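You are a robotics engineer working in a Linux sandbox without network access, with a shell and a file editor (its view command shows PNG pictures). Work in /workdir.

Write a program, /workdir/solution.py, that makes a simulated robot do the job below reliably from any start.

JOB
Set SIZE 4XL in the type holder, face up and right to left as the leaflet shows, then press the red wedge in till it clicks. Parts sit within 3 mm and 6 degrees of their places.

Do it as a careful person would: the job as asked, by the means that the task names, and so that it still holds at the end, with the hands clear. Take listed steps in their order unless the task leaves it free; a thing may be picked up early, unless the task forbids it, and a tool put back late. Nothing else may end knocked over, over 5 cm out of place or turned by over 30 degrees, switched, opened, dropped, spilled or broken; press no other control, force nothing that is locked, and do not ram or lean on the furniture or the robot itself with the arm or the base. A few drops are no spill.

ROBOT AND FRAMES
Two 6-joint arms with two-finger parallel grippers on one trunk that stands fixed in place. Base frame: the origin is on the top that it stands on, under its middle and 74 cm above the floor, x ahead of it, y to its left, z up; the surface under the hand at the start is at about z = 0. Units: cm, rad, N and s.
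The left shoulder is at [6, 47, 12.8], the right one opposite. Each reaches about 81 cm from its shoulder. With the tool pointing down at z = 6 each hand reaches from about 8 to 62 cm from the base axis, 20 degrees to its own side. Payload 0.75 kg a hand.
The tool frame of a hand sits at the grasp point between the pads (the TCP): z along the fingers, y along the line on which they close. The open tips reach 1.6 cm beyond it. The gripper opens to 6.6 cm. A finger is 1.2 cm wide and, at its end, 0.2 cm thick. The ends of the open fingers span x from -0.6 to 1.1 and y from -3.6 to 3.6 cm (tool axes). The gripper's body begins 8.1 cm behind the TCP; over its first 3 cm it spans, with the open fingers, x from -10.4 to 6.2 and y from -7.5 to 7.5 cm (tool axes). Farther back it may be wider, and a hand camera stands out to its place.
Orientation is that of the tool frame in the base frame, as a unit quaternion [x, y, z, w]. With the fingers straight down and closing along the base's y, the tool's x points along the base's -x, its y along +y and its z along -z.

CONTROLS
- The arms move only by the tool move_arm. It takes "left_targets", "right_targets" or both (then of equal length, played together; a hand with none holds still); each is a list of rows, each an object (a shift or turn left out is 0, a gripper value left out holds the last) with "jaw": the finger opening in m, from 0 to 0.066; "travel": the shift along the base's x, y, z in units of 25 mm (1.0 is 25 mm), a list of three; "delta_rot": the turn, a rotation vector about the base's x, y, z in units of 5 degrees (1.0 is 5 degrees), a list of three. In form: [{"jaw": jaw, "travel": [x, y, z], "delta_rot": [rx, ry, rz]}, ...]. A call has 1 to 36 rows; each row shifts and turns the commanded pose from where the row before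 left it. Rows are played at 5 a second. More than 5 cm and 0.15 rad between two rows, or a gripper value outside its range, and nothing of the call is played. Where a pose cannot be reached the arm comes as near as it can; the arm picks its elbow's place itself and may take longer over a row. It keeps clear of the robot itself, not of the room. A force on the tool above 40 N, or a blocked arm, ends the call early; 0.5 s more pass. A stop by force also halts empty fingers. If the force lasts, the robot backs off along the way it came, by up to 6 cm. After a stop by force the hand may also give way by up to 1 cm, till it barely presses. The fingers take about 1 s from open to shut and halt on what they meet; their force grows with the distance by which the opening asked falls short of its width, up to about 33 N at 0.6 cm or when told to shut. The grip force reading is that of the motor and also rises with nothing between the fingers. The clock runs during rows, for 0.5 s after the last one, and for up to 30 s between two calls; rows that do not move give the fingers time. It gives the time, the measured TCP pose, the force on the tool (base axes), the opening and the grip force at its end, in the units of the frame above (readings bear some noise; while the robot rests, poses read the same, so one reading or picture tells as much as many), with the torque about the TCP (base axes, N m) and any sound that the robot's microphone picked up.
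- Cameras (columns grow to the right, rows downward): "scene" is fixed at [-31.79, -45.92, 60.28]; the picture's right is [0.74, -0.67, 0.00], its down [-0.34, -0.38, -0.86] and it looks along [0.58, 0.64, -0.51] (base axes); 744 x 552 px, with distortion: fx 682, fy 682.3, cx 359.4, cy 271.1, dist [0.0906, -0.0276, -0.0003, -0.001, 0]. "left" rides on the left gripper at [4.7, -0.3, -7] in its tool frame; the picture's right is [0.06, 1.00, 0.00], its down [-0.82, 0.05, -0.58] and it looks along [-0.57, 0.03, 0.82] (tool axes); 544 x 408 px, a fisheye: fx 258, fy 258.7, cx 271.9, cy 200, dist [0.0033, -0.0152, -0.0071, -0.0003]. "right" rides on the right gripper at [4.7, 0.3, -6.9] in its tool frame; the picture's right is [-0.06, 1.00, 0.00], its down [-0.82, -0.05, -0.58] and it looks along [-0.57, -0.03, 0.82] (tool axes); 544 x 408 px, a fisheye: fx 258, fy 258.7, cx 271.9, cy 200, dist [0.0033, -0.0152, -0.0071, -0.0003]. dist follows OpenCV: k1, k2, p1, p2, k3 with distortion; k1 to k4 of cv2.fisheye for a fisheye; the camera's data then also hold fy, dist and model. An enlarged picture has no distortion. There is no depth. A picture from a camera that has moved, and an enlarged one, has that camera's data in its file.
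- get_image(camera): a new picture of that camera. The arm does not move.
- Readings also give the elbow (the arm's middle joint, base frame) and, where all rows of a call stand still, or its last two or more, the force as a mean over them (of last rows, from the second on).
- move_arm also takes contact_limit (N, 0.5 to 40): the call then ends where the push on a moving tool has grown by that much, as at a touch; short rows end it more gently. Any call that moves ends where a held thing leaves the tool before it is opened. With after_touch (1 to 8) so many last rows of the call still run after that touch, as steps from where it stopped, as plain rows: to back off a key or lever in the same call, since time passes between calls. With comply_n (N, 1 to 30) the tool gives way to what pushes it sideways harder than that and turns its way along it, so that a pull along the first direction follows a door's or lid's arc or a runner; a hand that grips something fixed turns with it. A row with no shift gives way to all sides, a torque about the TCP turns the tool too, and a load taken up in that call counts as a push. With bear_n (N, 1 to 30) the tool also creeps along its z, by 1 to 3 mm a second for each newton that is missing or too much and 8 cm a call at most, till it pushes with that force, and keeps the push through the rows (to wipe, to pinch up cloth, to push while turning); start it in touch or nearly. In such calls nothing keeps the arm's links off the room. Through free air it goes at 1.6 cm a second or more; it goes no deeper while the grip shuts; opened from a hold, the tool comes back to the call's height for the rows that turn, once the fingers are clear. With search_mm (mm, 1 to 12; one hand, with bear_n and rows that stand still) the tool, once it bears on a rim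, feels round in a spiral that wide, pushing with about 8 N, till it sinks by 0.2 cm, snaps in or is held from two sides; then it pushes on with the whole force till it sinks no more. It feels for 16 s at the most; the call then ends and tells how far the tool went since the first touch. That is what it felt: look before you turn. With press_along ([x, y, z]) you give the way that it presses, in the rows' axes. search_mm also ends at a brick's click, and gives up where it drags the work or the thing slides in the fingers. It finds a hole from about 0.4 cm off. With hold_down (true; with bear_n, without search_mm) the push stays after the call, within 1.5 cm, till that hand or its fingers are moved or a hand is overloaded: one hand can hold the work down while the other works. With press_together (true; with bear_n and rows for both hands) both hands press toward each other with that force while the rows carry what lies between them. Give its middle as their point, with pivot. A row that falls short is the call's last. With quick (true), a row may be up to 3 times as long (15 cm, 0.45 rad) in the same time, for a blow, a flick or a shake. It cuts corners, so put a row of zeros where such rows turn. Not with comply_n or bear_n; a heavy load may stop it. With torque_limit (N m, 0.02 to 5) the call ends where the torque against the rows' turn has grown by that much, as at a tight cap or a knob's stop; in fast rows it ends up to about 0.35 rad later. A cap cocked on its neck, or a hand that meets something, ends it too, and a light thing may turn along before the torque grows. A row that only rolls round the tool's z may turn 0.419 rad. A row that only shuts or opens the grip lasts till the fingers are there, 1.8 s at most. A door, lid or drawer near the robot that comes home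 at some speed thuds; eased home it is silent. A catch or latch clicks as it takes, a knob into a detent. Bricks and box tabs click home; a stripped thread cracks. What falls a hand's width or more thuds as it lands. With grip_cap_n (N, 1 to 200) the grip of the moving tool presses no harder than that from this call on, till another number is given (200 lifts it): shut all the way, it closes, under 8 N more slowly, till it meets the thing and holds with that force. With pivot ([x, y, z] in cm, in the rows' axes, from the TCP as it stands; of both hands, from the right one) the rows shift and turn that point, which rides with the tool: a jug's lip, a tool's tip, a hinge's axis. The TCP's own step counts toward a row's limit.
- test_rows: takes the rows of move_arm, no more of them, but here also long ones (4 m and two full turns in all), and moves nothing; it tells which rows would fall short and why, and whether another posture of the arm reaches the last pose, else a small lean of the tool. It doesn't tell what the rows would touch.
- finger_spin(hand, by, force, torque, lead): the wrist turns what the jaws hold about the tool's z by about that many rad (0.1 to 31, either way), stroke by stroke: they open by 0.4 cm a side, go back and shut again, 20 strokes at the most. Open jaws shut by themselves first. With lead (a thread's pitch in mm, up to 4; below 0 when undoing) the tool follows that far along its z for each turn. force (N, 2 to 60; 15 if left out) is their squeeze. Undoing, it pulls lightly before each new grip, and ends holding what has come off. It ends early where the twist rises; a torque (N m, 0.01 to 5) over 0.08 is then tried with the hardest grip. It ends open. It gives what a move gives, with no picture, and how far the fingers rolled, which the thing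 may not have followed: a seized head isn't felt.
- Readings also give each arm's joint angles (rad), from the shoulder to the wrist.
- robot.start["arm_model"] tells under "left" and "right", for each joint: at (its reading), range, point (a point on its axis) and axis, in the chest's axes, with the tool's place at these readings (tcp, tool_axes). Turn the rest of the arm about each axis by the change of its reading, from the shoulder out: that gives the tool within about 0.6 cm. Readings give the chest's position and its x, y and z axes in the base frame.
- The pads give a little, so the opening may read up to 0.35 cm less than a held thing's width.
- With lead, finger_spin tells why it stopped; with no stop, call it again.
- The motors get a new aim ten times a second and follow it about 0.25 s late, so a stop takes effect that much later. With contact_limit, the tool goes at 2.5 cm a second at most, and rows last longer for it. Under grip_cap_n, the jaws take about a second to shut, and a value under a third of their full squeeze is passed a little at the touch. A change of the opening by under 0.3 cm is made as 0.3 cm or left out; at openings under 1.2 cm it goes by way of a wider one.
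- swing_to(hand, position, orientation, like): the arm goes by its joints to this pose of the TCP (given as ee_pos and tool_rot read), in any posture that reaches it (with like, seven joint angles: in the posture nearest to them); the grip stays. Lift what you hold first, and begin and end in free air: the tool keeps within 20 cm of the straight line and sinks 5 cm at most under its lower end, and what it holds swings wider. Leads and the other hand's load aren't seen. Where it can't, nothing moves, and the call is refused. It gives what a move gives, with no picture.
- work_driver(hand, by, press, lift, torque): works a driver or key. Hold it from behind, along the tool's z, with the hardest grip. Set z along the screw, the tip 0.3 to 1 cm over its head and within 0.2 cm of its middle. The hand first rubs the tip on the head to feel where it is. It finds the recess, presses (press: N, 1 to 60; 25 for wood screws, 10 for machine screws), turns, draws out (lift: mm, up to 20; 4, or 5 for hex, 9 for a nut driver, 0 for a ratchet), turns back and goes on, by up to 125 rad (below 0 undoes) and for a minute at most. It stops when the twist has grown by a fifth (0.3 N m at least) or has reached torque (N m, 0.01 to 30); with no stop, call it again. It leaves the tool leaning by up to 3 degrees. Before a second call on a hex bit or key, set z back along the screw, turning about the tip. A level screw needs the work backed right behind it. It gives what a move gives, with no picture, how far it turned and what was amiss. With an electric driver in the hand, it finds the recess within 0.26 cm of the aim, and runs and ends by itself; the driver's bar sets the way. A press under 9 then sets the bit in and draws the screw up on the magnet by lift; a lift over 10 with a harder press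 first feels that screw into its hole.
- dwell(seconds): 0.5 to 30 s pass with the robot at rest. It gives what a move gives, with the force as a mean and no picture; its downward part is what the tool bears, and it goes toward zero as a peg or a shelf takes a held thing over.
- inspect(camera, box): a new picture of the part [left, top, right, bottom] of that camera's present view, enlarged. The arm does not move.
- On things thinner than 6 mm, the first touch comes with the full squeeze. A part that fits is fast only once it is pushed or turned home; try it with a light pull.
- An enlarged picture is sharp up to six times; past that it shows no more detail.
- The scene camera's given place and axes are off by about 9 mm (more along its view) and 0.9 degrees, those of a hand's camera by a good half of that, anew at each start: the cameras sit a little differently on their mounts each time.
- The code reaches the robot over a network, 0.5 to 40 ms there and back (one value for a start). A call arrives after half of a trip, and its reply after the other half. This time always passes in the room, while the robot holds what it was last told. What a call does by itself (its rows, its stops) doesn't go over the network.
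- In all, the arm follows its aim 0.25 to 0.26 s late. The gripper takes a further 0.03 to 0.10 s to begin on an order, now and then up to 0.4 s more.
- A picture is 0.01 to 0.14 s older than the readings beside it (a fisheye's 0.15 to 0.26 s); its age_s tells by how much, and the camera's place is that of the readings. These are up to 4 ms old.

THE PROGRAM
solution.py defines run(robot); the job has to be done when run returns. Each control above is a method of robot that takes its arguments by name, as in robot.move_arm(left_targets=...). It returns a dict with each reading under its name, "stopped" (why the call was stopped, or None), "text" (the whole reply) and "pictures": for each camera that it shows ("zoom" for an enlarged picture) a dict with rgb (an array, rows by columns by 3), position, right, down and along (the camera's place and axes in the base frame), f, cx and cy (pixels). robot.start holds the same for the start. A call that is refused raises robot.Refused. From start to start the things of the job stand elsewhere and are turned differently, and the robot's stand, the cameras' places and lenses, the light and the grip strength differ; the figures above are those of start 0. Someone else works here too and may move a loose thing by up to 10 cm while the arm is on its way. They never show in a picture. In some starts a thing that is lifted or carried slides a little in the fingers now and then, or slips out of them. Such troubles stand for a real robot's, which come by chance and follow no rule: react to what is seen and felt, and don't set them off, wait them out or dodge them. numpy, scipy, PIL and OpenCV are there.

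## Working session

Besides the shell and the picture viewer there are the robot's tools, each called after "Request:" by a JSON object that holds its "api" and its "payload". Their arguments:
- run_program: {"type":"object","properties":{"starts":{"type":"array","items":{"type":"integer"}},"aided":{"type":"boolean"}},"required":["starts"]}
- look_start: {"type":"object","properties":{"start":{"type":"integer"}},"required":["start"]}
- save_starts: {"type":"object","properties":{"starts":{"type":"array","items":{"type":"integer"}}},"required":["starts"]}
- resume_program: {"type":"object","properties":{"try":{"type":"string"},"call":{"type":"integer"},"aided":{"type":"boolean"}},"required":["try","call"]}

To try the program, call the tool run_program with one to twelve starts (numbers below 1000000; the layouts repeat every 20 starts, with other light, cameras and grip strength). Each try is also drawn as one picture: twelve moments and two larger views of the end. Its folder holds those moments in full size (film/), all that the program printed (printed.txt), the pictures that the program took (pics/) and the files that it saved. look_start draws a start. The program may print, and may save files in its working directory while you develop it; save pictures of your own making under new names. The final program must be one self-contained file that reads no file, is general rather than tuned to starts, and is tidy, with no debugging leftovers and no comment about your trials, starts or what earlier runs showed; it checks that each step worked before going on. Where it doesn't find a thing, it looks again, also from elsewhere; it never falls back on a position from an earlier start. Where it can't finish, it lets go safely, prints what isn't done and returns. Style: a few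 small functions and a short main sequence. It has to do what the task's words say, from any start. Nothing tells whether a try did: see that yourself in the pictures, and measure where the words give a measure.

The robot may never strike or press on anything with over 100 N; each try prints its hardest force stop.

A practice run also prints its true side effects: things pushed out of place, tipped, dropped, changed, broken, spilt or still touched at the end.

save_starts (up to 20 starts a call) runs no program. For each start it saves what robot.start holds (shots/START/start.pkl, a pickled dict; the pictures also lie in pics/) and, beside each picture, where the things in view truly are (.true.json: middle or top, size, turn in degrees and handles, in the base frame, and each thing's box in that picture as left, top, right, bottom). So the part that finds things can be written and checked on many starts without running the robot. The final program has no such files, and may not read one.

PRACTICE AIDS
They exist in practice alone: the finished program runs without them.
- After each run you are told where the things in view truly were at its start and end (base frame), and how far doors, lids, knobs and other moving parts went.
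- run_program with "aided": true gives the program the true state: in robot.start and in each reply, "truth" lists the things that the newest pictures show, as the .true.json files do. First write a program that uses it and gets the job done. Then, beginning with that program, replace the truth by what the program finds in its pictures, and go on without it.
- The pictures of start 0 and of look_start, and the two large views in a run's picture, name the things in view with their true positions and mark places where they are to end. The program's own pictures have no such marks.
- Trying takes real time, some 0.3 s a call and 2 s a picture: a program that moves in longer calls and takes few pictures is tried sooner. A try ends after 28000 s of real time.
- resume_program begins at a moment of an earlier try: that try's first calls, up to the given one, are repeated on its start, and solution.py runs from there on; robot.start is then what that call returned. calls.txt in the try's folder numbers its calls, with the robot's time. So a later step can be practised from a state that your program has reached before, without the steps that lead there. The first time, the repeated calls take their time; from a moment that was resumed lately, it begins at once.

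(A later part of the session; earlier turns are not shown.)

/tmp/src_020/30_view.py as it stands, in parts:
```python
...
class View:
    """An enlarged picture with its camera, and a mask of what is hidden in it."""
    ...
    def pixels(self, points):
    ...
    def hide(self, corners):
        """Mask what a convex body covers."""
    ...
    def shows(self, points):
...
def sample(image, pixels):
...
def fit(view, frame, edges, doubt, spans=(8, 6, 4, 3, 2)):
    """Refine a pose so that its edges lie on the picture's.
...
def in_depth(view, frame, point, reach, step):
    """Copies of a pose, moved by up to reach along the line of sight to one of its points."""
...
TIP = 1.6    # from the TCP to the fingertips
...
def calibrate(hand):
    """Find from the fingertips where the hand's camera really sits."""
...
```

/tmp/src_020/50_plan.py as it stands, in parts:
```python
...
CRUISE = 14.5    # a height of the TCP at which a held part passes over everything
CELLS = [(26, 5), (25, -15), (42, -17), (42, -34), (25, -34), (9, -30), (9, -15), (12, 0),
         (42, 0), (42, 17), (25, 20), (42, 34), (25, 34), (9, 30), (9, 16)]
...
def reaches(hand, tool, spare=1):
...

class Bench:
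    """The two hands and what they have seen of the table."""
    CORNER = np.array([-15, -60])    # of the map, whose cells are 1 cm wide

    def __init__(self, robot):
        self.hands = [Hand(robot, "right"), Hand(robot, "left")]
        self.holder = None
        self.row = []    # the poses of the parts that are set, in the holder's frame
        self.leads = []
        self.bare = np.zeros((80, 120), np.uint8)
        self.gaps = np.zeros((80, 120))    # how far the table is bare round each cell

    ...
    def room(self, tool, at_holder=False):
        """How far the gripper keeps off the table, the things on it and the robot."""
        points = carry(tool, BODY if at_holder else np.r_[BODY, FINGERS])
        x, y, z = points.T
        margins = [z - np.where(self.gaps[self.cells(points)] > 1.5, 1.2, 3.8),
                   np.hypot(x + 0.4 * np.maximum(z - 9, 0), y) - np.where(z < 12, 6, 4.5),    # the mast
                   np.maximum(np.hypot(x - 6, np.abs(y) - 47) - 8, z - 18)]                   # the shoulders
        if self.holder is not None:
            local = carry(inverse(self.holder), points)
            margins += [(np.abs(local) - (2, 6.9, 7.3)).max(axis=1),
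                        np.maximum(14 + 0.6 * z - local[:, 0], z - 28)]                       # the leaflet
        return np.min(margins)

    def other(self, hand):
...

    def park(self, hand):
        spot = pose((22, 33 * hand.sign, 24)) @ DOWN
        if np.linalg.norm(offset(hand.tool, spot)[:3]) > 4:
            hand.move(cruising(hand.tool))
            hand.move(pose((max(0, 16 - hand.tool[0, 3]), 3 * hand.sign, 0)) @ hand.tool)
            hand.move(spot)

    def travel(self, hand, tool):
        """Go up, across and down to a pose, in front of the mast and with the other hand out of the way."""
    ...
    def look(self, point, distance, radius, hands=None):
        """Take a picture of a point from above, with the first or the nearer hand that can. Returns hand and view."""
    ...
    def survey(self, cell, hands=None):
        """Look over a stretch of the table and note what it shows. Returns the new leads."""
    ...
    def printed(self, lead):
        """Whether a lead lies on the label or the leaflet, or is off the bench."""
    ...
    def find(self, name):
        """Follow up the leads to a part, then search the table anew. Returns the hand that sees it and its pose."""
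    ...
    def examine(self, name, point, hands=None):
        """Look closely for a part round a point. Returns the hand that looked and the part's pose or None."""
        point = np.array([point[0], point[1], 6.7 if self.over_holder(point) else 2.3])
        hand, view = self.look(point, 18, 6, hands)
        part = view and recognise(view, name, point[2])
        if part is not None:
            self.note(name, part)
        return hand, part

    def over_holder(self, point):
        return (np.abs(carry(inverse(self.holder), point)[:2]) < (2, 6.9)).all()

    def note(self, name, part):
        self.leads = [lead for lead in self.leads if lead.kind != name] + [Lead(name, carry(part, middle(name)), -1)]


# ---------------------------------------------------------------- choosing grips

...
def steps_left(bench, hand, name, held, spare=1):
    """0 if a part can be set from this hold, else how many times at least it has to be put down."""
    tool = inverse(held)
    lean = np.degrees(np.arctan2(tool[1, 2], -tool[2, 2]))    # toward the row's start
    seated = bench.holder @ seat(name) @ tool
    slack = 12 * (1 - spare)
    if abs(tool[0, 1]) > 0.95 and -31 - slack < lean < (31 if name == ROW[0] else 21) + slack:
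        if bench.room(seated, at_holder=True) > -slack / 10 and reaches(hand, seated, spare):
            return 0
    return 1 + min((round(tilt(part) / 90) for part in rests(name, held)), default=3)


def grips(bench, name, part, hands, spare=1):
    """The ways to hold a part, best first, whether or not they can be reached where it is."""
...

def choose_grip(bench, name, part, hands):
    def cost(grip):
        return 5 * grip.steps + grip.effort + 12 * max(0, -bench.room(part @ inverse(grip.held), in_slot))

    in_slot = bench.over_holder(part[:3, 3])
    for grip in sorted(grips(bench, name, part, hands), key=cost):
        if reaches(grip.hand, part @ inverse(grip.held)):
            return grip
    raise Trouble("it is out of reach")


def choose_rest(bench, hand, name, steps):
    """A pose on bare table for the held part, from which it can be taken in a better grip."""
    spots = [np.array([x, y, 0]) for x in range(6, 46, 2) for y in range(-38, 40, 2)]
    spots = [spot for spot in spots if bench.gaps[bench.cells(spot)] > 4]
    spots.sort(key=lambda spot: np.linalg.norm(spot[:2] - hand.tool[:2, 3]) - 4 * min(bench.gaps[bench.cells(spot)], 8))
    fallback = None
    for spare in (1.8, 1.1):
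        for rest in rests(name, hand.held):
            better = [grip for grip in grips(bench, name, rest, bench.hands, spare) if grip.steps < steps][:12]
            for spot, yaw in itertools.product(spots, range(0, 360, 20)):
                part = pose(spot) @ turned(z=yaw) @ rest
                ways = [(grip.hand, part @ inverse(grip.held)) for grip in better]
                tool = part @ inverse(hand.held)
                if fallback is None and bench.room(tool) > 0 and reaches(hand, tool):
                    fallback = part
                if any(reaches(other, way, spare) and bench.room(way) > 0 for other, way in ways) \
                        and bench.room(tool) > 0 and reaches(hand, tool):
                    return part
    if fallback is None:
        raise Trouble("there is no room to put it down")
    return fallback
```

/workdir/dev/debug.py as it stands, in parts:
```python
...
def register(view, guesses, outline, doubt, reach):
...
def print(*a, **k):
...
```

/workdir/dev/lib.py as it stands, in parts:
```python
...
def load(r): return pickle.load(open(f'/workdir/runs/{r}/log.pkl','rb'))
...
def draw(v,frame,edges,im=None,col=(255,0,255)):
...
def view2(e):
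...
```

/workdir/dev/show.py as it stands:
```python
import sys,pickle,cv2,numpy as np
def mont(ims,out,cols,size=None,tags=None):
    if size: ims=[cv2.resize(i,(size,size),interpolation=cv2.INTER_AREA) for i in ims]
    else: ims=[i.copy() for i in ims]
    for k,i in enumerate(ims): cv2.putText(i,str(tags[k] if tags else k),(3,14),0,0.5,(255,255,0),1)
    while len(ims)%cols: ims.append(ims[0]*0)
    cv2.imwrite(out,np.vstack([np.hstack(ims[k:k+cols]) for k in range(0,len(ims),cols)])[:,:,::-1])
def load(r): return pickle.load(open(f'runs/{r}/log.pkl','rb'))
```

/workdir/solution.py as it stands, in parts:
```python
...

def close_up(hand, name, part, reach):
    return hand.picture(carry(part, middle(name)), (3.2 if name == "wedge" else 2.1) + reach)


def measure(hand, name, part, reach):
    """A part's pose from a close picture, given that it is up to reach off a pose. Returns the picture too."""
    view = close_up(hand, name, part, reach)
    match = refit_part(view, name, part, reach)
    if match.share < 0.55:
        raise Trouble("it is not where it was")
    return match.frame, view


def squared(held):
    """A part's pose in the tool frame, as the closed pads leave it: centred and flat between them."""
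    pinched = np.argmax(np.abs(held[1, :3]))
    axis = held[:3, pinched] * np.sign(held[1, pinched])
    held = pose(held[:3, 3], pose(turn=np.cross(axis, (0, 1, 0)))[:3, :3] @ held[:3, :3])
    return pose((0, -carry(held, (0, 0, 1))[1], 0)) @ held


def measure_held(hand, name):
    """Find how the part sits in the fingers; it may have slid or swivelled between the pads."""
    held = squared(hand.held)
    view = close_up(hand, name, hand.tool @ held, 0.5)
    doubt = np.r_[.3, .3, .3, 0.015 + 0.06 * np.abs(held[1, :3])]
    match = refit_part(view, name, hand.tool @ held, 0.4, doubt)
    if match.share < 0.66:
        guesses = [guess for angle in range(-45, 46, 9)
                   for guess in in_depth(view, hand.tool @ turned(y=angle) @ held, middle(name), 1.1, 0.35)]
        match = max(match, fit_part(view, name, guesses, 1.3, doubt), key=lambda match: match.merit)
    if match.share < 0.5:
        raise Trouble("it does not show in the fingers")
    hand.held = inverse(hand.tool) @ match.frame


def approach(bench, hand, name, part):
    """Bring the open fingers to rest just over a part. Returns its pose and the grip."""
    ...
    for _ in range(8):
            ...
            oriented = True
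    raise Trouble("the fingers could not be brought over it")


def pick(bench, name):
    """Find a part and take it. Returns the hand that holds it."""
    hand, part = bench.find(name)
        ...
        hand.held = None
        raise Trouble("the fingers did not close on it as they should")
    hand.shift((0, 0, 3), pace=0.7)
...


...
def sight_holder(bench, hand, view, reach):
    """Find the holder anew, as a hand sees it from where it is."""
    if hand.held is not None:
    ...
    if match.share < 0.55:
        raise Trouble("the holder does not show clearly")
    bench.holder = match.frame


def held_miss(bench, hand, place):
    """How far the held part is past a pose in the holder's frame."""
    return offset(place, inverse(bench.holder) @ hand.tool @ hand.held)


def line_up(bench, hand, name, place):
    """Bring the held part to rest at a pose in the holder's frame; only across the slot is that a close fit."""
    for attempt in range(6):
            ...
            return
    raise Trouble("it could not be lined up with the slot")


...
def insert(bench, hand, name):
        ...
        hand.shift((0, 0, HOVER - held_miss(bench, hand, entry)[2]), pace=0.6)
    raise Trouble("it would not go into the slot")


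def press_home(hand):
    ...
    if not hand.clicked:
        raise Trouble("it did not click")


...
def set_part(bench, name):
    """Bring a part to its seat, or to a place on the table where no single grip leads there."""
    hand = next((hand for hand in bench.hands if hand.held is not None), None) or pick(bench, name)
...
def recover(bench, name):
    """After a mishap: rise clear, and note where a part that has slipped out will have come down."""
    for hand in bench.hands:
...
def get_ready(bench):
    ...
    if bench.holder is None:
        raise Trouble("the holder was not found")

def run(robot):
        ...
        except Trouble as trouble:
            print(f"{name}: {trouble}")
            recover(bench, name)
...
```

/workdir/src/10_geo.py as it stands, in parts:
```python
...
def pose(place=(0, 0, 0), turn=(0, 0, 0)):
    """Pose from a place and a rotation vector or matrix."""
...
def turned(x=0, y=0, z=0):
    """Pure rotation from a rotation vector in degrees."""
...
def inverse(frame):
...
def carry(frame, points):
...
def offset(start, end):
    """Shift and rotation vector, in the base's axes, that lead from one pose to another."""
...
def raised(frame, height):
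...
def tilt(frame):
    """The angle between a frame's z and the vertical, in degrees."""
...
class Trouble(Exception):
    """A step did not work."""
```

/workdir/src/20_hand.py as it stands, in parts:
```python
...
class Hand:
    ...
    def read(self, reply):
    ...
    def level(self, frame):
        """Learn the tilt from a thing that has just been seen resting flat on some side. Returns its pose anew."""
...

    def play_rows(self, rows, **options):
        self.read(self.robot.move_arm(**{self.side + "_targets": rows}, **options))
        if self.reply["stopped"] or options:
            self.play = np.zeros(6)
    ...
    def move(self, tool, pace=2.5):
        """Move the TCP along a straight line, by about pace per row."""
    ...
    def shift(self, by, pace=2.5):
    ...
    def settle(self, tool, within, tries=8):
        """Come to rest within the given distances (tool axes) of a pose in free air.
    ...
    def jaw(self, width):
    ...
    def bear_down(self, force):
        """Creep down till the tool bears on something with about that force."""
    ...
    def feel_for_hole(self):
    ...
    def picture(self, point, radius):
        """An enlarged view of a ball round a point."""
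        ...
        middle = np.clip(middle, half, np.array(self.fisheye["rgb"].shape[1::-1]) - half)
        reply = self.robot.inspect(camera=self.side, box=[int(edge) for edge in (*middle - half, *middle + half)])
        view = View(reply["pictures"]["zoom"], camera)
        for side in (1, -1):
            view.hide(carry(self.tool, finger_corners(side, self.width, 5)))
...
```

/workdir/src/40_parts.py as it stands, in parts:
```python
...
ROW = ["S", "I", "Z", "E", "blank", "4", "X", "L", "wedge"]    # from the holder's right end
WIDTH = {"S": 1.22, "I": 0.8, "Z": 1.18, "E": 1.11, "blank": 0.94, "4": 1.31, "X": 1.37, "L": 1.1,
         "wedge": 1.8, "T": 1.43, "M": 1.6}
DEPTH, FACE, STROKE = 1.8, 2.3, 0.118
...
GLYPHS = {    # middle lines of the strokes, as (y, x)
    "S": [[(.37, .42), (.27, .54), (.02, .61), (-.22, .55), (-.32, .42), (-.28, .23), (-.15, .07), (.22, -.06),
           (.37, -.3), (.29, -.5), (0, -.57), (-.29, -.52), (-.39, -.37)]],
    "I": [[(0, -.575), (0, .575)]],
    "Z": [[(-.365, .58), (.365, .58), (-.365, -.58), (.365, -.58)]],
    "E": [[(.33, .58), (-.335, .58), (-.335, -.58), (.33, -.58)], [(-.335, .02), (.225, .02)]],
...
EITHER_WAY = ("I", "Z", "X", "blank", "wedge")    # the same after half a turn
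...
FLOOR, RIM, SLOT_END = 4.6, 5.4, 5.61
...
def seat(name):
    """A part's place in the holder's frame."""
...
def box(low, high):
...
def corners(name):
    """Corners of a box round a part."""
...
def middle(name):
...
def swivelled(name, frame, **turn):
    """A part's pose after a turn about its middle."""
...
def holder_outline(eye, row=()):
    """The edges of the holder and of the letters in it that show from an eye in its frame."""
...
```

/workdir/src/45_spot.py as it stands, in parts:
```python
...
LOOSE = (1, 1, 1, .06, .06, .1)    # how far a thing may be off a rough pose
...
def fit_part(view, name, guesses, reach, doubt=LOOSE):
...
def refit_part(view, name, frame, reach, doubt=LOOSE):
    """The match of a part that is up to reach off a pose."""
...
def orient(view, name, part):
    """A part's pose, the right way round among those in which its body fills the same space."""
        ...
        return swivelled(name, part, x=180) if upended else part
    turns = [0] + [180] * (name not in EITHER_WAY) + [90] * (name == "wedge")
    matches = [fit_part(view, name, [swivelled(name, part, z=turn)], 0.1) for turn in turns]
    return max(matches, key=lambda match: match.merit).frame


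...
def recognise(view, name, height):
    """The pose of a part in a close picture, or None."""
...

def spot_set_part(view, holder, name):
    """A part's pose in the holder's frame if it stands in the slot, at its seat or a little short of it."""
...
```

View /workdir/dev/a.png

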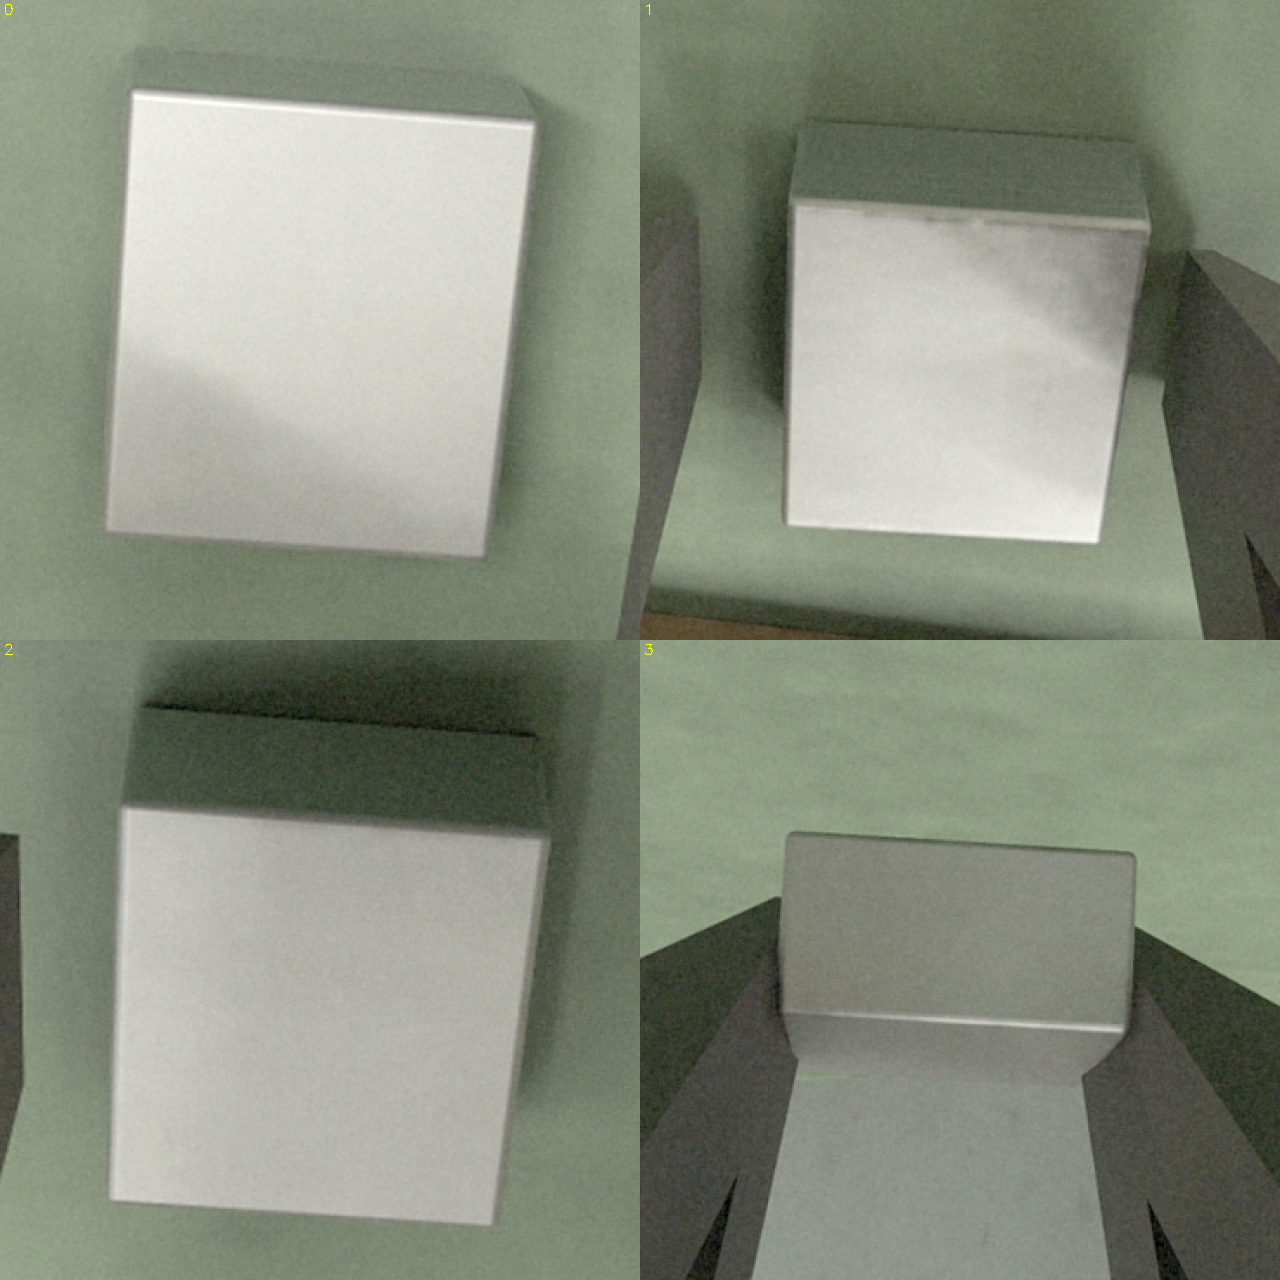

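```bash
cd /workdir; python - <<'EOF'
import re
def sub(path, old, new, count=1):
    s=open(path).read(); assert s.count(old)>=1, (path, old[:60]); open(path,'w').write(s.replace(old,new,count))

# hand: refusals become troubles
p='src/20_hand.py'
sub(p,'''    def play_rows(self, rows, **options):
        self.read(self.robot.move_arm(**{self.side + "_targets": rows}, **options))
''','''    def ask(self, control, **arguments):
        try:
            return control(**arguments)
        except self.robot.Refused as refusal:
            raise Trouble(refusal) from None

    def play_rows(self, rows, **options):
        self.read(self.ask(self.robot.move_arm, **{self.side + "_targets": rows}, **options))
''')
sub(p,'''        reply = self.robot.inspect(camera=self.side, box=[int(edge) for edge in (*middle - half, *middle + half)])
        view = View(reply["pictures"]["zoom"], camera)
''','''        frame = [int(edge) for edge in (*middle - half, *middle + half)]
        view = View(self.ask(self.robot.inspect, camera=self.side, box=frame)["pictures"]["zoom"], camera)
''')

p='src/45_spot.py'
sub(p,'''    turns = [0] + [180] * (name not in EITHER_WAY) + [90] * (name == "wedge")
    matches = [fit_part(view, name, [swivelled(name, part, z=turn)], 0.1) for turn in turns]
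    return max(matches, key=lambda match: match.merit).frame
''','''    turn = {"blank": {"y": 90}, "wedge": {"z": 90}}.get(name, {"z": 0 if name in EITHER_WAY else 180})
    matches = [fit_part(view, name, [guess], 0.1) for guess in (part, swivelled(name, part, **turn))]
    return max(matches, key=lambda match: match.merit).frame
''')
sub(p,'''def spot_set_part(''','''def refit_holder(view, frame, row):
    """The match of the holder when it is a few cm off a pose."""
    outline = functools.partial(holder_outline, row=row)
    guesses = [guess @ turned(z=yaw) for guess in in_depth(view, frame, (0, 0, RIM), 3, 0.6) for yaw in range(-8, 9, 4)]
    rough = register(view, guesses, outline, LOOSE, 3).frame
    return register(view, in_depth(view, rough, (0, 0, RIM), 0.3, 0.3), outline, LOOSE, 0.3)


def spot_set_part(''')

p='src/50_plan.py'
sub(p,'''        self.leads = []
''','''        self.strays = []    # parts that have to come out again because one before them is missing
        self.tried = []    # grips that have been tried on the present part
        self.leads = []
''')
sub(p,'np.abs(y) - 47) - 8, z - 18)]                   #','np.abs(y) - 47) - 9, z - 18)]                   #')
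sub(p,'''        hand, view = self.look(point, 18, 6, hands)
        part = view and recognise(view, name, point[2])
        if part is not None:
            self.note(name, part)
        return hand, part

    def over_holder(self, point):
        return (np.abs(carry(inverse(self.holder), point)[:2]) < (2, 6.9)).all()
''','''        hand, view = self.look(point, 18, 6, hands)
        if view and name not in GLYPHS and self.over_holder(point, 5):    # its ends look like the blank and the wedge
            holder = refit_holder(hand.picture(carry(self.holder, (0, 0, RIM)), 11), self.holder, self.row)
            for end in (6.2, -6.2) if holder.share > 0.6 else ():
                view.hide(carry(holder.frame, box((-1.7, end - 0.45, RIM), (1.7, end + 0.45, RIM))))
        part = view and recognise(view, name, point[2])
        if part is not None:
            part = hand.level(orient(close_up(hand, name, part, 0.3), name, part))
            self.note(name, part)
        return hand, part

    def over_holder(self, point, margin=0):
        return (np.abs(carry(inverse(self.holder), point)[:2]) - margin < (2, 6.9)).all()
''')
sub(p,'''class Bench:''','''def close_up(hand, name, part, reach):
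    return hand.picture(carry(part, middle(name)), (3.2 if name == "wedge" else 2.1) + reach)


class Bench:''')
sub(p,'slack = 12 * (1 - spare)','slack = 8 * (1 - spare)')
s=open(p).read()
a=s.index('def choose_grip('); b=s.index('def choose_rest(')
s=s[:a]+'''def choose_grip(bench, name, part, hands):
    """The best grip that can be reached, and the part's pose that it refers to."""
    def cost(option):
        grip, twin = option
        room = bench.room(raised(twin, -lowest * (lowest < 0.9)) @ inverse(grip.held), bench.over_holder(part[:3, 3]))
        failures = sum(old.hand is grip.hand and np.allclose(old.held, grip.held, atol=0.3) for old in bench.tried)
        return 5 * grip.steps + grip.effort + failures + 12 * max(0, -room)

    lowest = carry(part, corners(name))[:, 2].min()
    twins = [part] + [swivelled(name, part, x=180)] * (name == "blank")    # either end of the blank may go up
    for grip, twin in sorted(((grip, twin) for twin in twins for grip in grips(bench, name, twin, hands)), key=cost):
        if reaches(grip.hand, twin @ inverse(grip.held)):
            return grip, twin
    raise Trouble("it is out of reach")


'''+s[b:]
s=s.replace('* (name == "blank")    #','* int(name == "blank" and tilt(part) > 60)    #')
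open(p,'w').write(s)
EOF
cat > src/60_work.py <<'EOF'


# ---------------------------------------------------------------- taking and putting down

OPEN = 2.7


def measure(hand, name, part, reach):
    """A part's pose from a close picture, given that it is up to reach off a pose."""
    match = refit_part(close_up(hand, name, part, reach), name, part, reach)
    if match.share < 0.55:
        raise Trouble("it is not where it was")
    return match.frame


def squared(held):
    """A part's pose in the tool frame, as the closed pads leave it: centred and flat between them."""
    pinched = np.argmax(np.abs(held[1, :3]))
    axis = held[:3, pinched] * np.sign(held[1, pinched])
    held = pose(held[:3, 3], pose(turn=np.cross(axis, (0, 1, 0)))[:3, :3] @ held[:3, :3])
    return pose((0, -carry(held, (0, 0, 1))[1], 0)) @ held


def measure_held(hand, name):
    """Find how the part sits in the fingers; it may have slid or swivelled between the pads."""
    held = squared(hand.held)
    view = close_up(hand, name, hand.tool @ held, 0.5)
    doubt = np.r_[.3, .3, .3, 0.015 + 0.06 * np.abs(held[1, :3])]
    match = refit_part(view, name, hand.tool @ held, 0.4, doubt)
    if match.share < 0.66:
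        guesses = [guess for angle in range(-45, 46, 9)
                   for guess in in_depth(view, hand.tool @ turned(y=angle) @ held, middle(name), 1.1, 0.35)]
        match = max(match, fit_part(view, name, guesses, 1.3, doubt), key=lambda match: match.merit)
    if match.share < 0.5:
        raise Trouble("it does not show in the fingers")
    hand.held = inverse(hand.tool) @ match.frame


def over(name, part, grip, height):
    """The tool pose of a grip, raised till the fingertips are so high over the part."""
    grasp = part @ inverse(grip.held)
    return raised(grasp, carry(part, corners(name))[:, 2].max() + height - carry(grasp, (0, 0, TIP))[2])


def draw_near(bench, name, part, grip):
    """Go to a few cm over a part. Returns its pose as seen from there."""
    bench.travel(grip.hand, over(name, part, grip, 3))
    return grip.hand.level(measure(grip.hand, name, part, 2))


def aim(name, part, grip):
    """Bring the open fingers to rest just over a part. Returns its pose."""
    for _ in range(5):
        grip.hand.settle(over(name, part, grip, 0.9), 0.14)
        part = grip.hand.level(measure(grip.hand, name, part, 0.5))
        if (np.abs(offset(grip.hand.tool, over(name, part, grip, 0.9))) < (.2, .2, .35, .09, .09, .09)).all():
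            return part
    raise Trouble("the fingers could not be brought over it")


def grasp(name, part, grip):
    """Lower the fingers round a part, close them and lift it."""
    hand, tool = grip.hand, part @ inverse(grip.held)
    hand.move(tool, pace=0.4)
    if hand.tool[2, 3] - tool[2, 3] > 0.5:
        raise Trouble("the fingers did not get down to it")
    part = measure(hand, name, part, 0.4)
    miss = offset(hand.tool, part @ inverse(grip.held))
    print(' miss', miss[:3], end='')  # DEBUG
    if abs(miss[2]) > 0.3:
        hand.shift((0, 0, max(miss[2], miss[2] / 2)), pace=0.2)
    held = inverse(hand.tool) @ part
    hand.jaw(0)
    if abs(hand.width + 0.12 - np.abs(squared(held)[1, :3]) @ (DEPTH, WIDTH[name], FACE)) > 0.3:
        raise Trouble("the fingers did not close on it as they should")
    hand.held = held
    hand.shift((0, 0, 3), pace=0.7)


def pick(bench, name):
    """Find a part and take it. Returns the hand that holds it."""
    hand, part = bench.find(name)
    grip, part = choose_grip(bench, name, part, bench.hands)
    if grip.hand is not hand:
        hand, seen = grip.hand, bench.examine(name, part[:3, 3], [grip.hand])[1]
        grip, part = choose_grip(bench, name, part if seen is None else seen, [hand])
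    hand.jaw(OPEN)
    if name == "wedge" and tilt(part) < 30:    # which way round it stands shows only from the side
        part = draw_near(bench, name, part, grip)
        grip, part = choose_grip(bench, name, orient(close_up(hand, name, part, 0), name, part), [hand])
    bench.tried.append(grip)
    grasp(name, aim(name, draw_near(bench, name, part, grip), grip), grip)
    return hand


def release(bench, hand, name):
    bench.note(name, hand.tool @ hand.held)
    bench.tried, hand.held = [], None
    hand.jaw(hand.width + 1.5)
    hand.shift((0, 0, 3.5), pace=0.6)


def put_down(bench, hand, name, steps):
    """Stand or lay the held part on bare table, where it can be taken in a grip with fewer steps left."""
    bench.survey(choose_rest(bench, hand, name, steps)[:2, 3], [hand])
    part = choose_rest(bench, hand, name, steps)
    bench.travel(hand, raised(part, 6) @ inverse(hand.held))
    with contextlib.suppress(Trouble):
        measure_held(hand, name)
    hand.move(raised(part, 2.2) @ inverse(hand.held), pace=1)
    hand.bear_down(3)
    release(bench, hand, name)


# ---------------------------------------------------------------- setting the row

HOVER = 2.7    # a height over the seat that is clear of the row


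def holder_view(bench, hand, along, radius):
    view = hand.picture(carry(bench.holder, (0, along, RIM)), radius)
    if hand.held is not None:
        view.hide(carry(hand.tool @ hand.held, corners(ROW[len(bench.row)])))
    return view


def sight_holder(bench, hand, view):
    """Find the holder anew, as a hand sees it from where it is."""
    match = refit_holder(view, bench.holder, bench.row)
    if match.share < 0.7:
        raise Trouble("the holder does not show clearly")
    bench.holder = hand.level(match.frame)


def sight_slot(bench, hand, along):
    """Refine the holder's pose from close by, where only its place across the slot shows well."""
    guesses = [bench.holder @ pose((x, 0, 0)) for x in (-0.15, 0, 0.15)]
    match = register(holder_view(bench, hand, along, 6), guesses, functools.partial(holder_outline, row=bench.row),
                     (.3, .003, .003, .0003, .01, .03), 0)
    if match.share > 0.4:
        bench.holder = match.frame


def held_miss(bench, hand, place):
    """How far the held part is past a pose in the holder's frame."""
    return offset(place, inverse(bench.holder) @ hand.tool @ hand.held)


def bring(bench, hand, place, pace):
    hand.move(bench.holder @ place @ inverse(hand.held), pace)


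def line_up(bench, hand, name, place):
    """Bring the held part to rest at a pose in the holder's frame; only across the slot is that a close fit."""
    bring(bench, hand, raised(place, 0.5), 1)
    for attempt in range(6):
        if attempt:
            hand.settle(bench.holder @ place @ inverse(hand.held), (.2, .07, .25))
        sight_slot(bench, hand, place[1, 3])
        measure_held(hand, name)
        miss = held_miss(bench, hand, place)
        if attempt and (np.abs(miss) < np.array([.1, .25, .35, .05, .03, .035]) * (1 + attempt // 3)).all():
            return
    raise Trouble("it could not be lined up with the slot")


def sink(bench, hand, name, force):
    """Set the held part on the slot's floor, feeling for the slot if it is on the rim. Returns whether it is down."""
    hand.bear_down(force)
    if not hand.clicked and held_miss(bench, hand, seat(name))[2] > 0.4:
        print(' rim', held_miss(bench, hand, seat(name))[:3], end='')  # DEBUG
        hand.feel_for_hole()
        hand.bear_down(force)
    print(' down', held_miss(bench, hand, seat(name))[:3], end='')  # DEBUG
    return hand.clicked or held_miss(bench, hand, seat(name))[2] < 0.45


def close_up_to_row(bench, hand, name):
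    """Slide the held part along the slot till it is a little past its seat."""
    way = -0.12 - held_miss(bench, hand, seat(name))[1]
    if way < 0:
        hand.shift(bench.holder[:3, 1] * way + (0, 0, 0.05), pace=0.15)
    print(' slid', held_miss(bench, hand, seat(name))[:3], end='')  # DEBUG


def lower(bench, hand, name, entry):
    """Lower the held part into the slot, short of its neighbour, and seat it. Returns whether that worked."""
    bring(bench, hand, raised(entry, 1.4), 0.25)
    if held_miss(bench, hand, entry)[2] > 1.85:
        return False
    bring(bench, hand, raised(entry, 1.05 if name == "wedge" else 0.2), 0.25)    # the wedge is over the slot's end
    print(' low', held_miss(bench, hand, entry)[:3], end='')  # DEBUG
    if name != "wedge" and not sink(bench, hand, name, 4):
        return False
    close_up_to_row(bench, hand, name)
    return sink(bench, hand, name, 12 if name == "wedge" else 3)


def insert(bench, hand, name):
    bench.travel(hand, bench.holder @ raised(seat(name), 7) @ inverse(hand.held))
    sight_holder(bench, hand, holder_view(bench, hand, 0, 11))
    short = max([0] + [place[1, 3] - seat(other)[1, 3] for other, place in zip(ROW, bench.row)][-1:])
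    hand.clicked = False
    for gap in (0.4, 0.8) if name == "wedge" else (0.8, 1.2):
        entry = pose((0, short + gap, 0)) @ seat(name)
        line_up(bench, hand, name, raised(entry, HOVER))
        if lower(bench, hand, name, entry):
            return
        hand.shift((0, 0, HOVER - held_miss(bench, hand, entry)[2]), pace=0.6)
    raise Trouble("it would not go into the slot")


def press_home(hand):
    for force in (16, 21, 26):
        if not hand.clicked:
            hand.bear_down(force)
    if not hand.clicked:
        raise Trouble("it did not click")


def look_at_row(bench, hands, seen):
    """Look at the holder from above and add the parts that stand in it as they should to those seen."""
    hand, view = bench.look(carry(bench.holder, (0, 0, FLOOR + FACE)), 17, 9.5, hands)
    if view is not None:
        sight_holder(bench, hand, view)
        for name in ROW[:len(bench.row)]:
            place = None if name in seen else spot_set_part(view, bench.holder, name)
            if place is not None:
                seen[name] = place


def check_row(bench, hand):
    """Cut the row back to the parts that are seen in their places, by one hand or the other."""
    names = ROW[:len(bench.row)]
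    seen = {"blank": seat("blank")} if "blank" in names[:-1] else {}    # it hardly shows between two letters
    for hands in ([hand, bench.other(hand)], [bench.other(hand), hand]):
        if len(seen) < len(names):
            with contextlib.suppress(Trouble):
                look_at_row(bench, hands, seen)
    print('')  # DEBUG
    bench.row = [seen[name] for name in itertools.takewhile(seen.__contains__, names)]
    bench.strays = [name for name in names[len(bench.row):] if name in seen]


def set_part(bench, name):
    """Bring a part to its seat, or to a place on the table where no single grip leads there."""
    hand = bench.holding() or pick(bench, name)
    measure_held(hand, name)
    steps = steps_left(bench, hand, name, hand.held, spare=0.4)
    print('\n' + name, hand.side, 'steps', steps, 'tip', carry(inverse(hand.held), (0, 0, TIP)), 'z', inverse(hand.held)[:3, 2], 'cam', hand.held[0, 1].round(), end='')  # DEBUG
    if steps or bench.strays:
        put_down(bench, hand, name, max(steps, 1))
        bench.strays = bench.strays[:-1]
        print(' put down')  # DEBUG
        return
    insert(bench, hand, name)
    if name == "wedge":
        press_home(hand)
        bench.locked = True
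    bench.row.append(seat(name))
    release(bench, hand, name)
    check_row(bench, hand)


def recover(bench, name):
    """After a mishap: rise clear, and note where a part that has slipped out will have come down."""
    for hand in bench.hands:
        with contextlib.suppress(Trouble):
            if hand.held is not None:
                hand.jaw(0)
                if hand.width < 0.4:
                    bench.note(name, hand.tool @ hand.held)
                    hand.held = None
            if hand.held is None:
                hand.jaw(max(hand.width, OPEN))
            hand.shift((0, 0, np.clip(CRUISE - hand.tool[2, 3], 0, 4)), pace=0.7)


# ---------------------------------------------------------------- the job

def get_ready(bench):
    """Calibrate the cameras and look over the whole table."""
    for hand in bench.hands:
        bench.park(hand)
    for hand in bench.hands:
        for _ in range(4):
            if calibrate(hand) > 0.8:
                break
            hand.shift((-3, 2 * hand.sign, 0))
        hand.jaw(6.6)
    for cell in itertools.chain(CELLS, itertools.takewhile(lambda _: bench.holder is None, np.add(CELLS, 5))):
        bench.survey(cell)
    if bench.holder is None:
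        raise Trouble("the holder was not found")


def set_row(bench):
    """Set one part after the other, till the wedge has locked the row."""
    tries = collections.Counter()
    while not bench.locked:
        name = (bench.strays or [ROW[len(bench.row)]])[-1]
        tries[name] += 1
        if tries[name] > 12:
            if bench.holding():
                put_down(bench, bench.holding(), name, 1)
            raise Trouble(f"too many tries with {name}")
        try:
            set_part(bench, name)
        except Trouble as trouble:
            print(f"{name}: {trouble}")
            recover(bench, name)


def run(robot):
    bench = Bench(robot)
    try:
        get_ready(bench)
        set_row(bench)
    except Trouble as trouble:
        print(f"Stopped: {trouble}")
    for hand in bench.hands:
        with contextlib.suppress(Trouble):
            bench.park(hand)
    missing = ROW[len(bench.row):]
    print(f"Not seen in place: {', '.join(missing)}" if missing else "The row is set and the wedge has clicked.")
EOF
python - <<'EOF'
def sub(path, old, new, count=1):
    s=open(path).read(); assert s.count(old)>=1, (path, old[:60]); open(path,'w').write(s.replace(old,new,count))
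p='/workdir/src/50_plan.py'
sub(p,'''        self.leads = []
''','''        self.locked = False
        self.leads = []
''')
sub(p,'''    def park(self, hand):''','''    def holding(self):
        return next((hand for hand in self.hands if hand.held is not None), None)

    def park(self, hand):''')
EOF
dev/build.sh
cat > /tmp/t.py <<'EOF'
exec(open('/workdir/dev/lib.py').read())
# offline: wide holder fits with letters, near fits across only
for r in ('020_start0','020_start5','020_start15'):
    L=load(r); txt=open(f'/workdir/runs/{r}/printed.txt').read()
    print(r)
    for i,e in enumerate(L):
        if e['tag'] in('insert',) and e['fits']:
            # number of parts set = from the next check's count
            n=None
            for j in range(i,len(L)):
                if L[j]['tag']=='look' and len(L[j]['fits'])>2 and len(L[j]['fits'][0]['edges'])>300: n=len(L[j]['fits'])-3; break
            if n is None: n=8
            row=[seat(k) for k in ROW[:n]]
            v=view2(e); t=time.time()
            m=refit_holder(v,e['fits'][0]['guess'],row)
            old=e['fits'][-1]
            near=[L[j] for j in range(i+1,min(i+14,len(L))) if L[j]['tag']=='line_up']
            d=lambda a,b: carry(inverse(a),carry(b,seat(ROW[n])[:3,3]))-seat(ROW[n])[:3,3]
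            print(i,ROW[n],f"new {m.share:.2f} old {old['q']:.2f}",'d',d(old['frame'],m.frame),f'{time.time()-t:.1f}s','tilt',round(tilt(m.frame),1))
EOF
OMP_NUM_THREADS=1 python /tmp/t.py
```

```text
020_start0
23 S new 0.93 old 0.93 d [ 0.  0. -0.] 1.6s tilt 1.5
38 I new 0.98 old 0.99 d [-0.01 -0.02 -0.01] 2.0s tilt 0.2
50 S new 0.90 old 0.89 d [-0.    0.    0.01] 1.3s tilt 2.2
93 S new 0.93 old 0.93 d [-0.  0. -0.] 1.4s tilt 0.9
020_start5
24 S new 0.78 old 0.79 d [ 0.   -0.    0.01] 1.4s tilt 5.1
37 I new 0.93 old 0.94 d [ 0.04 -0.04 -0.03] 1.8s tilt 2.8
51 Z new 0.85 old 0.97 d [ 0.02  0.17 -0.08] 1.5s tilt 0.3
102 E new 0.88 old 0.93 d [-0.    0.    0.02] 1.7s tilt 2.5
186 blank new 0.93 old 0.93 d [-0.01  0.01  0.  ] 1.7s tilt 1.1
200 4 new 0.93 old 0.98 d [ 0.    0.01 -0.09] 1.6s tilt 3.6
212 X new 0.96 old 0.97 d [ 0.   -0.   -0.02] 1.6s tilt 1.8
224 L new 0.90 old 0.91 d [0.01 0.   0.09] 1.7s tilt 2.1
237 wedge new 0.97 old 0.79 d [0.01 2.74 0.03] 2.3s tilt 0.9
251 wedge new 0.54 old 0.85 d [ 0.55  0.08 -4.16] 2.6s tilt 2.3
265 wedge new 0.70 old 0.87 d [ 0.    0.03 -0.05] 2.2s tilt 2.2
279 wedge new 0.75 old 0.86 d [-0.02  1.43 -0.27] 2.2s tilt 4.3
289 wedge new 0.58 old 0.82 d [-0.37  0.32 -3.63] 2.1s tilt 2.9
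303 wedge new 0.63 old 0.81 d [ 0.    0.07 -0.06] 2.4s tilt 2.2
321 wedge new 0.60 old 0.87 d [-0.01  0.86  0.03] 2.8s tilt 0.2
341 wedge new 0.69 old 0.81 d [-0.01 -0.94  0.21] 3.7s tilt 4.3
020_start15
23 S new 0.98 old 0.98 d [-0. -0. -0.] 1.6s tilt 0.8
35 I new 0.82 old 0.85 d [-0.01  0.83  0.35] 1.5s tilt 3.8
47 Z new 0.95 old 0.98 d [-0.03 -0.    0.02] 1.4s tilt 1.2
60 E new 0.99 old 0.98 d [0.   0.01 0.01] 1.5s tilt 2.8
72 blank new 0.97 old 0.97 d [-0.01  0.    0.01] 1.6s tilt 0.6
85 blank new 0.98 old 0.98 d [ 0.03 -0.08 -0.  ] 1.4s tilt 2.3
```

```bash
cd /workdir; export OMP_NUM_THREADS=1; cat > /tmp/t.py <<'EOF'
exec(open('/workdir/dev/lib.py').read())
ims=[]
for r,i,n in (('020_start5',51,2),('020_start15',35,1),('020_start5',24,0)):
    e=load(r)[i]; v=view2(e); row=[seat(k) for k in ROW[:n]]
    m=refit_holder(v,e['fits'][0]['guess'],row)
    for f in (m.frame,e['fits'][-1]['frame']):
        E=holder_outline(carry(inverse(f),v.eye),row); ims.append(draw(v,f,E[v.shows(carry(f,E[:,0]))]))
mont(ims[0::2]+ims[1::2],'/workdir/dev/a.png',3,544)
EOF
python /tmp/t.py
```

```text
(no output)
```

View /workdir/dev/a.png

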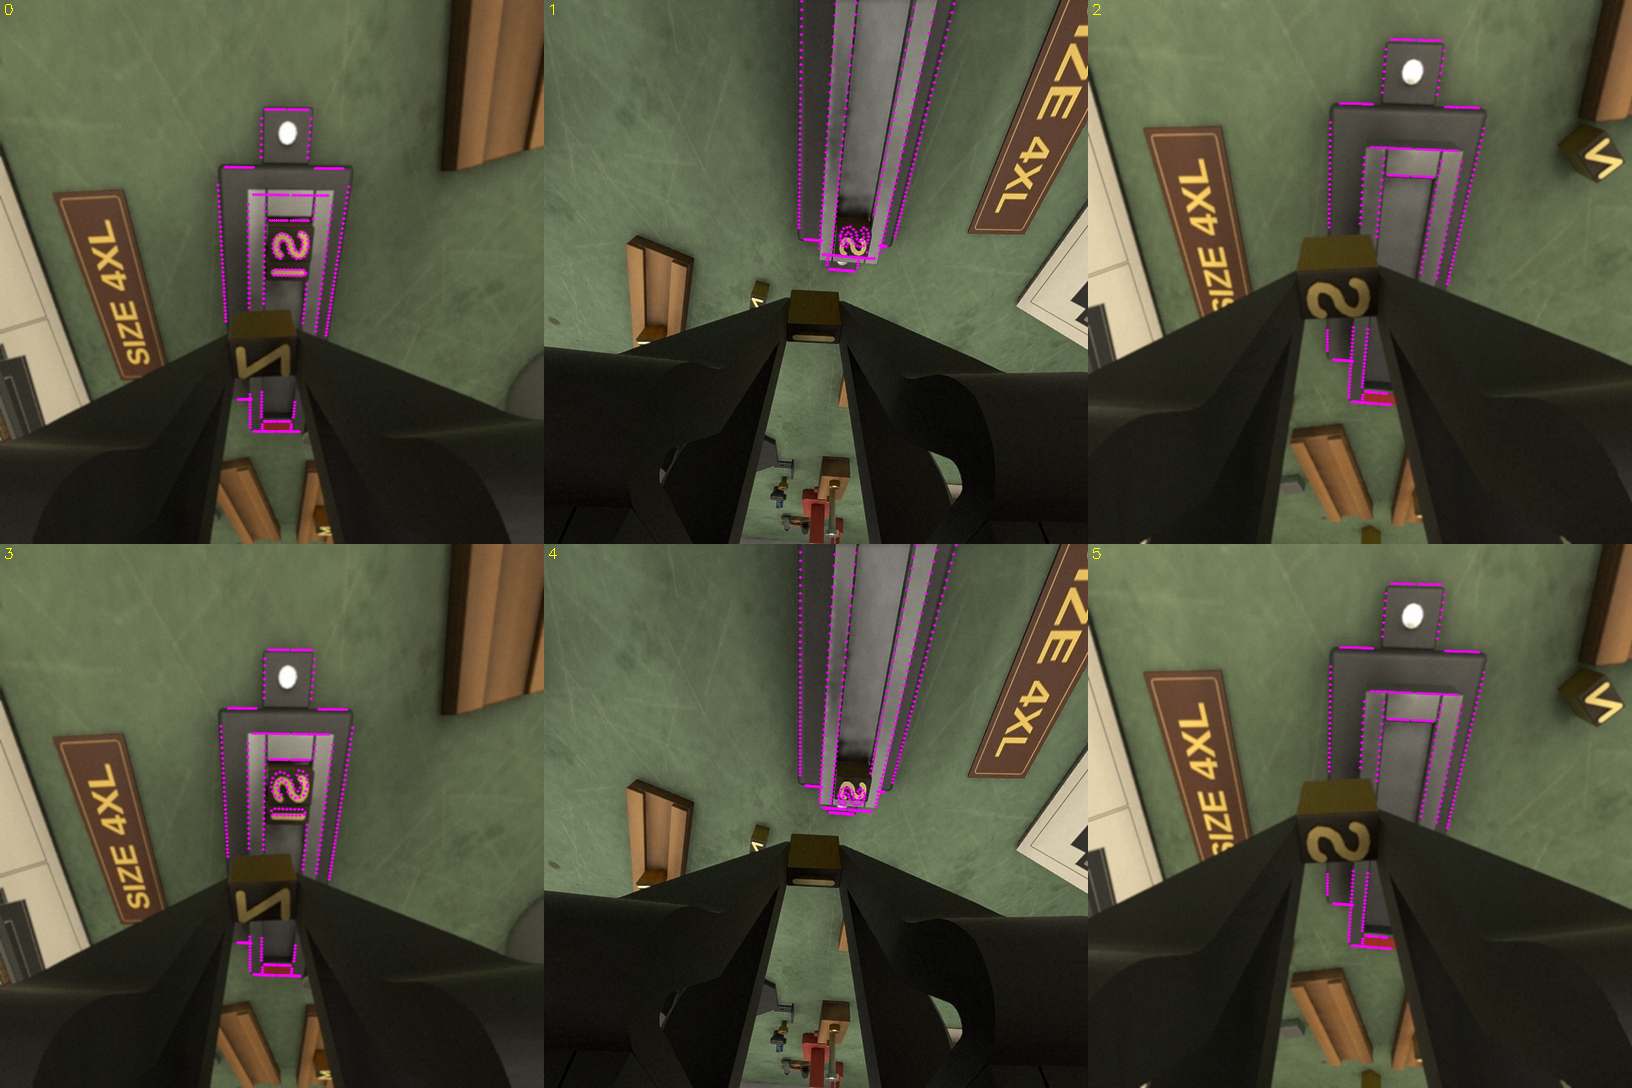

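```bash
cd /workdir; export OMP_NUM_THREADS=1; cat > /tmp/t.py <<'EOF'
exec(open('/workdir/dev/lib.py').read())
L=load('020_start5'); ims=[]
for i,n in ((44,2),(51,2),(56,3),(109,4),(193,5)):
    e=L[i]; v=view2(e); f=e['fits'][1]['frame']; row=[seat(k) for k in ROW[:n]]
    print(i,e['tag'],[round(x['q'],2) for x in e['fits']],carry(inverse(f),v.eye))
    out=[]
    for z in (RIM,FLOOR+FACE):
        y,x=np.mgrid[-800:800:2,-220:220:2]/100
        im=sample(v.rgb,v.pixels(carry(f,np.dstack([x,y,0*x+z])))).copy()
        im=np.clip((im/255.)**.7*290,0,255).astype(np.uint8)
        P=lambda x,y:(int(round((x+2.2)*50)),int(round((y+8)*50)))
        if z==RIM:
            for yy in (-6.6,-5.69,5.696,6.6): cv2.line(im,P(-2.2,yy),P(-1.2,yy),(255,0,255)); 
        else:
            for k in ROW[:n]: cv2.line(im,P(-1.5,seat(k)[1,3]),P(-.7,seat(k)[1,3]),(0,255,255))
        out.append(im[:,:150])
    ims.append(np.hstack(out))
cv2.imwrite('/workdir/dev/a.png',np.hstack(ims)[:,:,::-1])
EOF
python /tmp/t.py
```

```text
44 look [np.float64(0.93), np.float64(0.93), np.float64(1.0), np.float64(1.0)] [-0.36  8.41 22.66]
51 insert [np.float64(0.92), np.float64(0.97)] [ 0.76 -7.05 19.86]
56 look [np.float64(0.94), np.float64(0.97), np.float64(0.99), np.float64(1.0), np.float64(0.99)] [ 1.12 -2.75 22.65]
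109 look [np.float64(0.95), np.float64(0.89), np.float64(1.0), np.float64(1.0), np.float64(0.79), np.float64(1.0)] [ 0.06  8.45 22.43]
193 look [np.float64(0.94), np.float64(0.95), np.float64(1.0), np.float64(1.0), np.float64(0.99), np.float64(0.99), np.float64(0.95)] [ 0.38  0.55 24.39]
```

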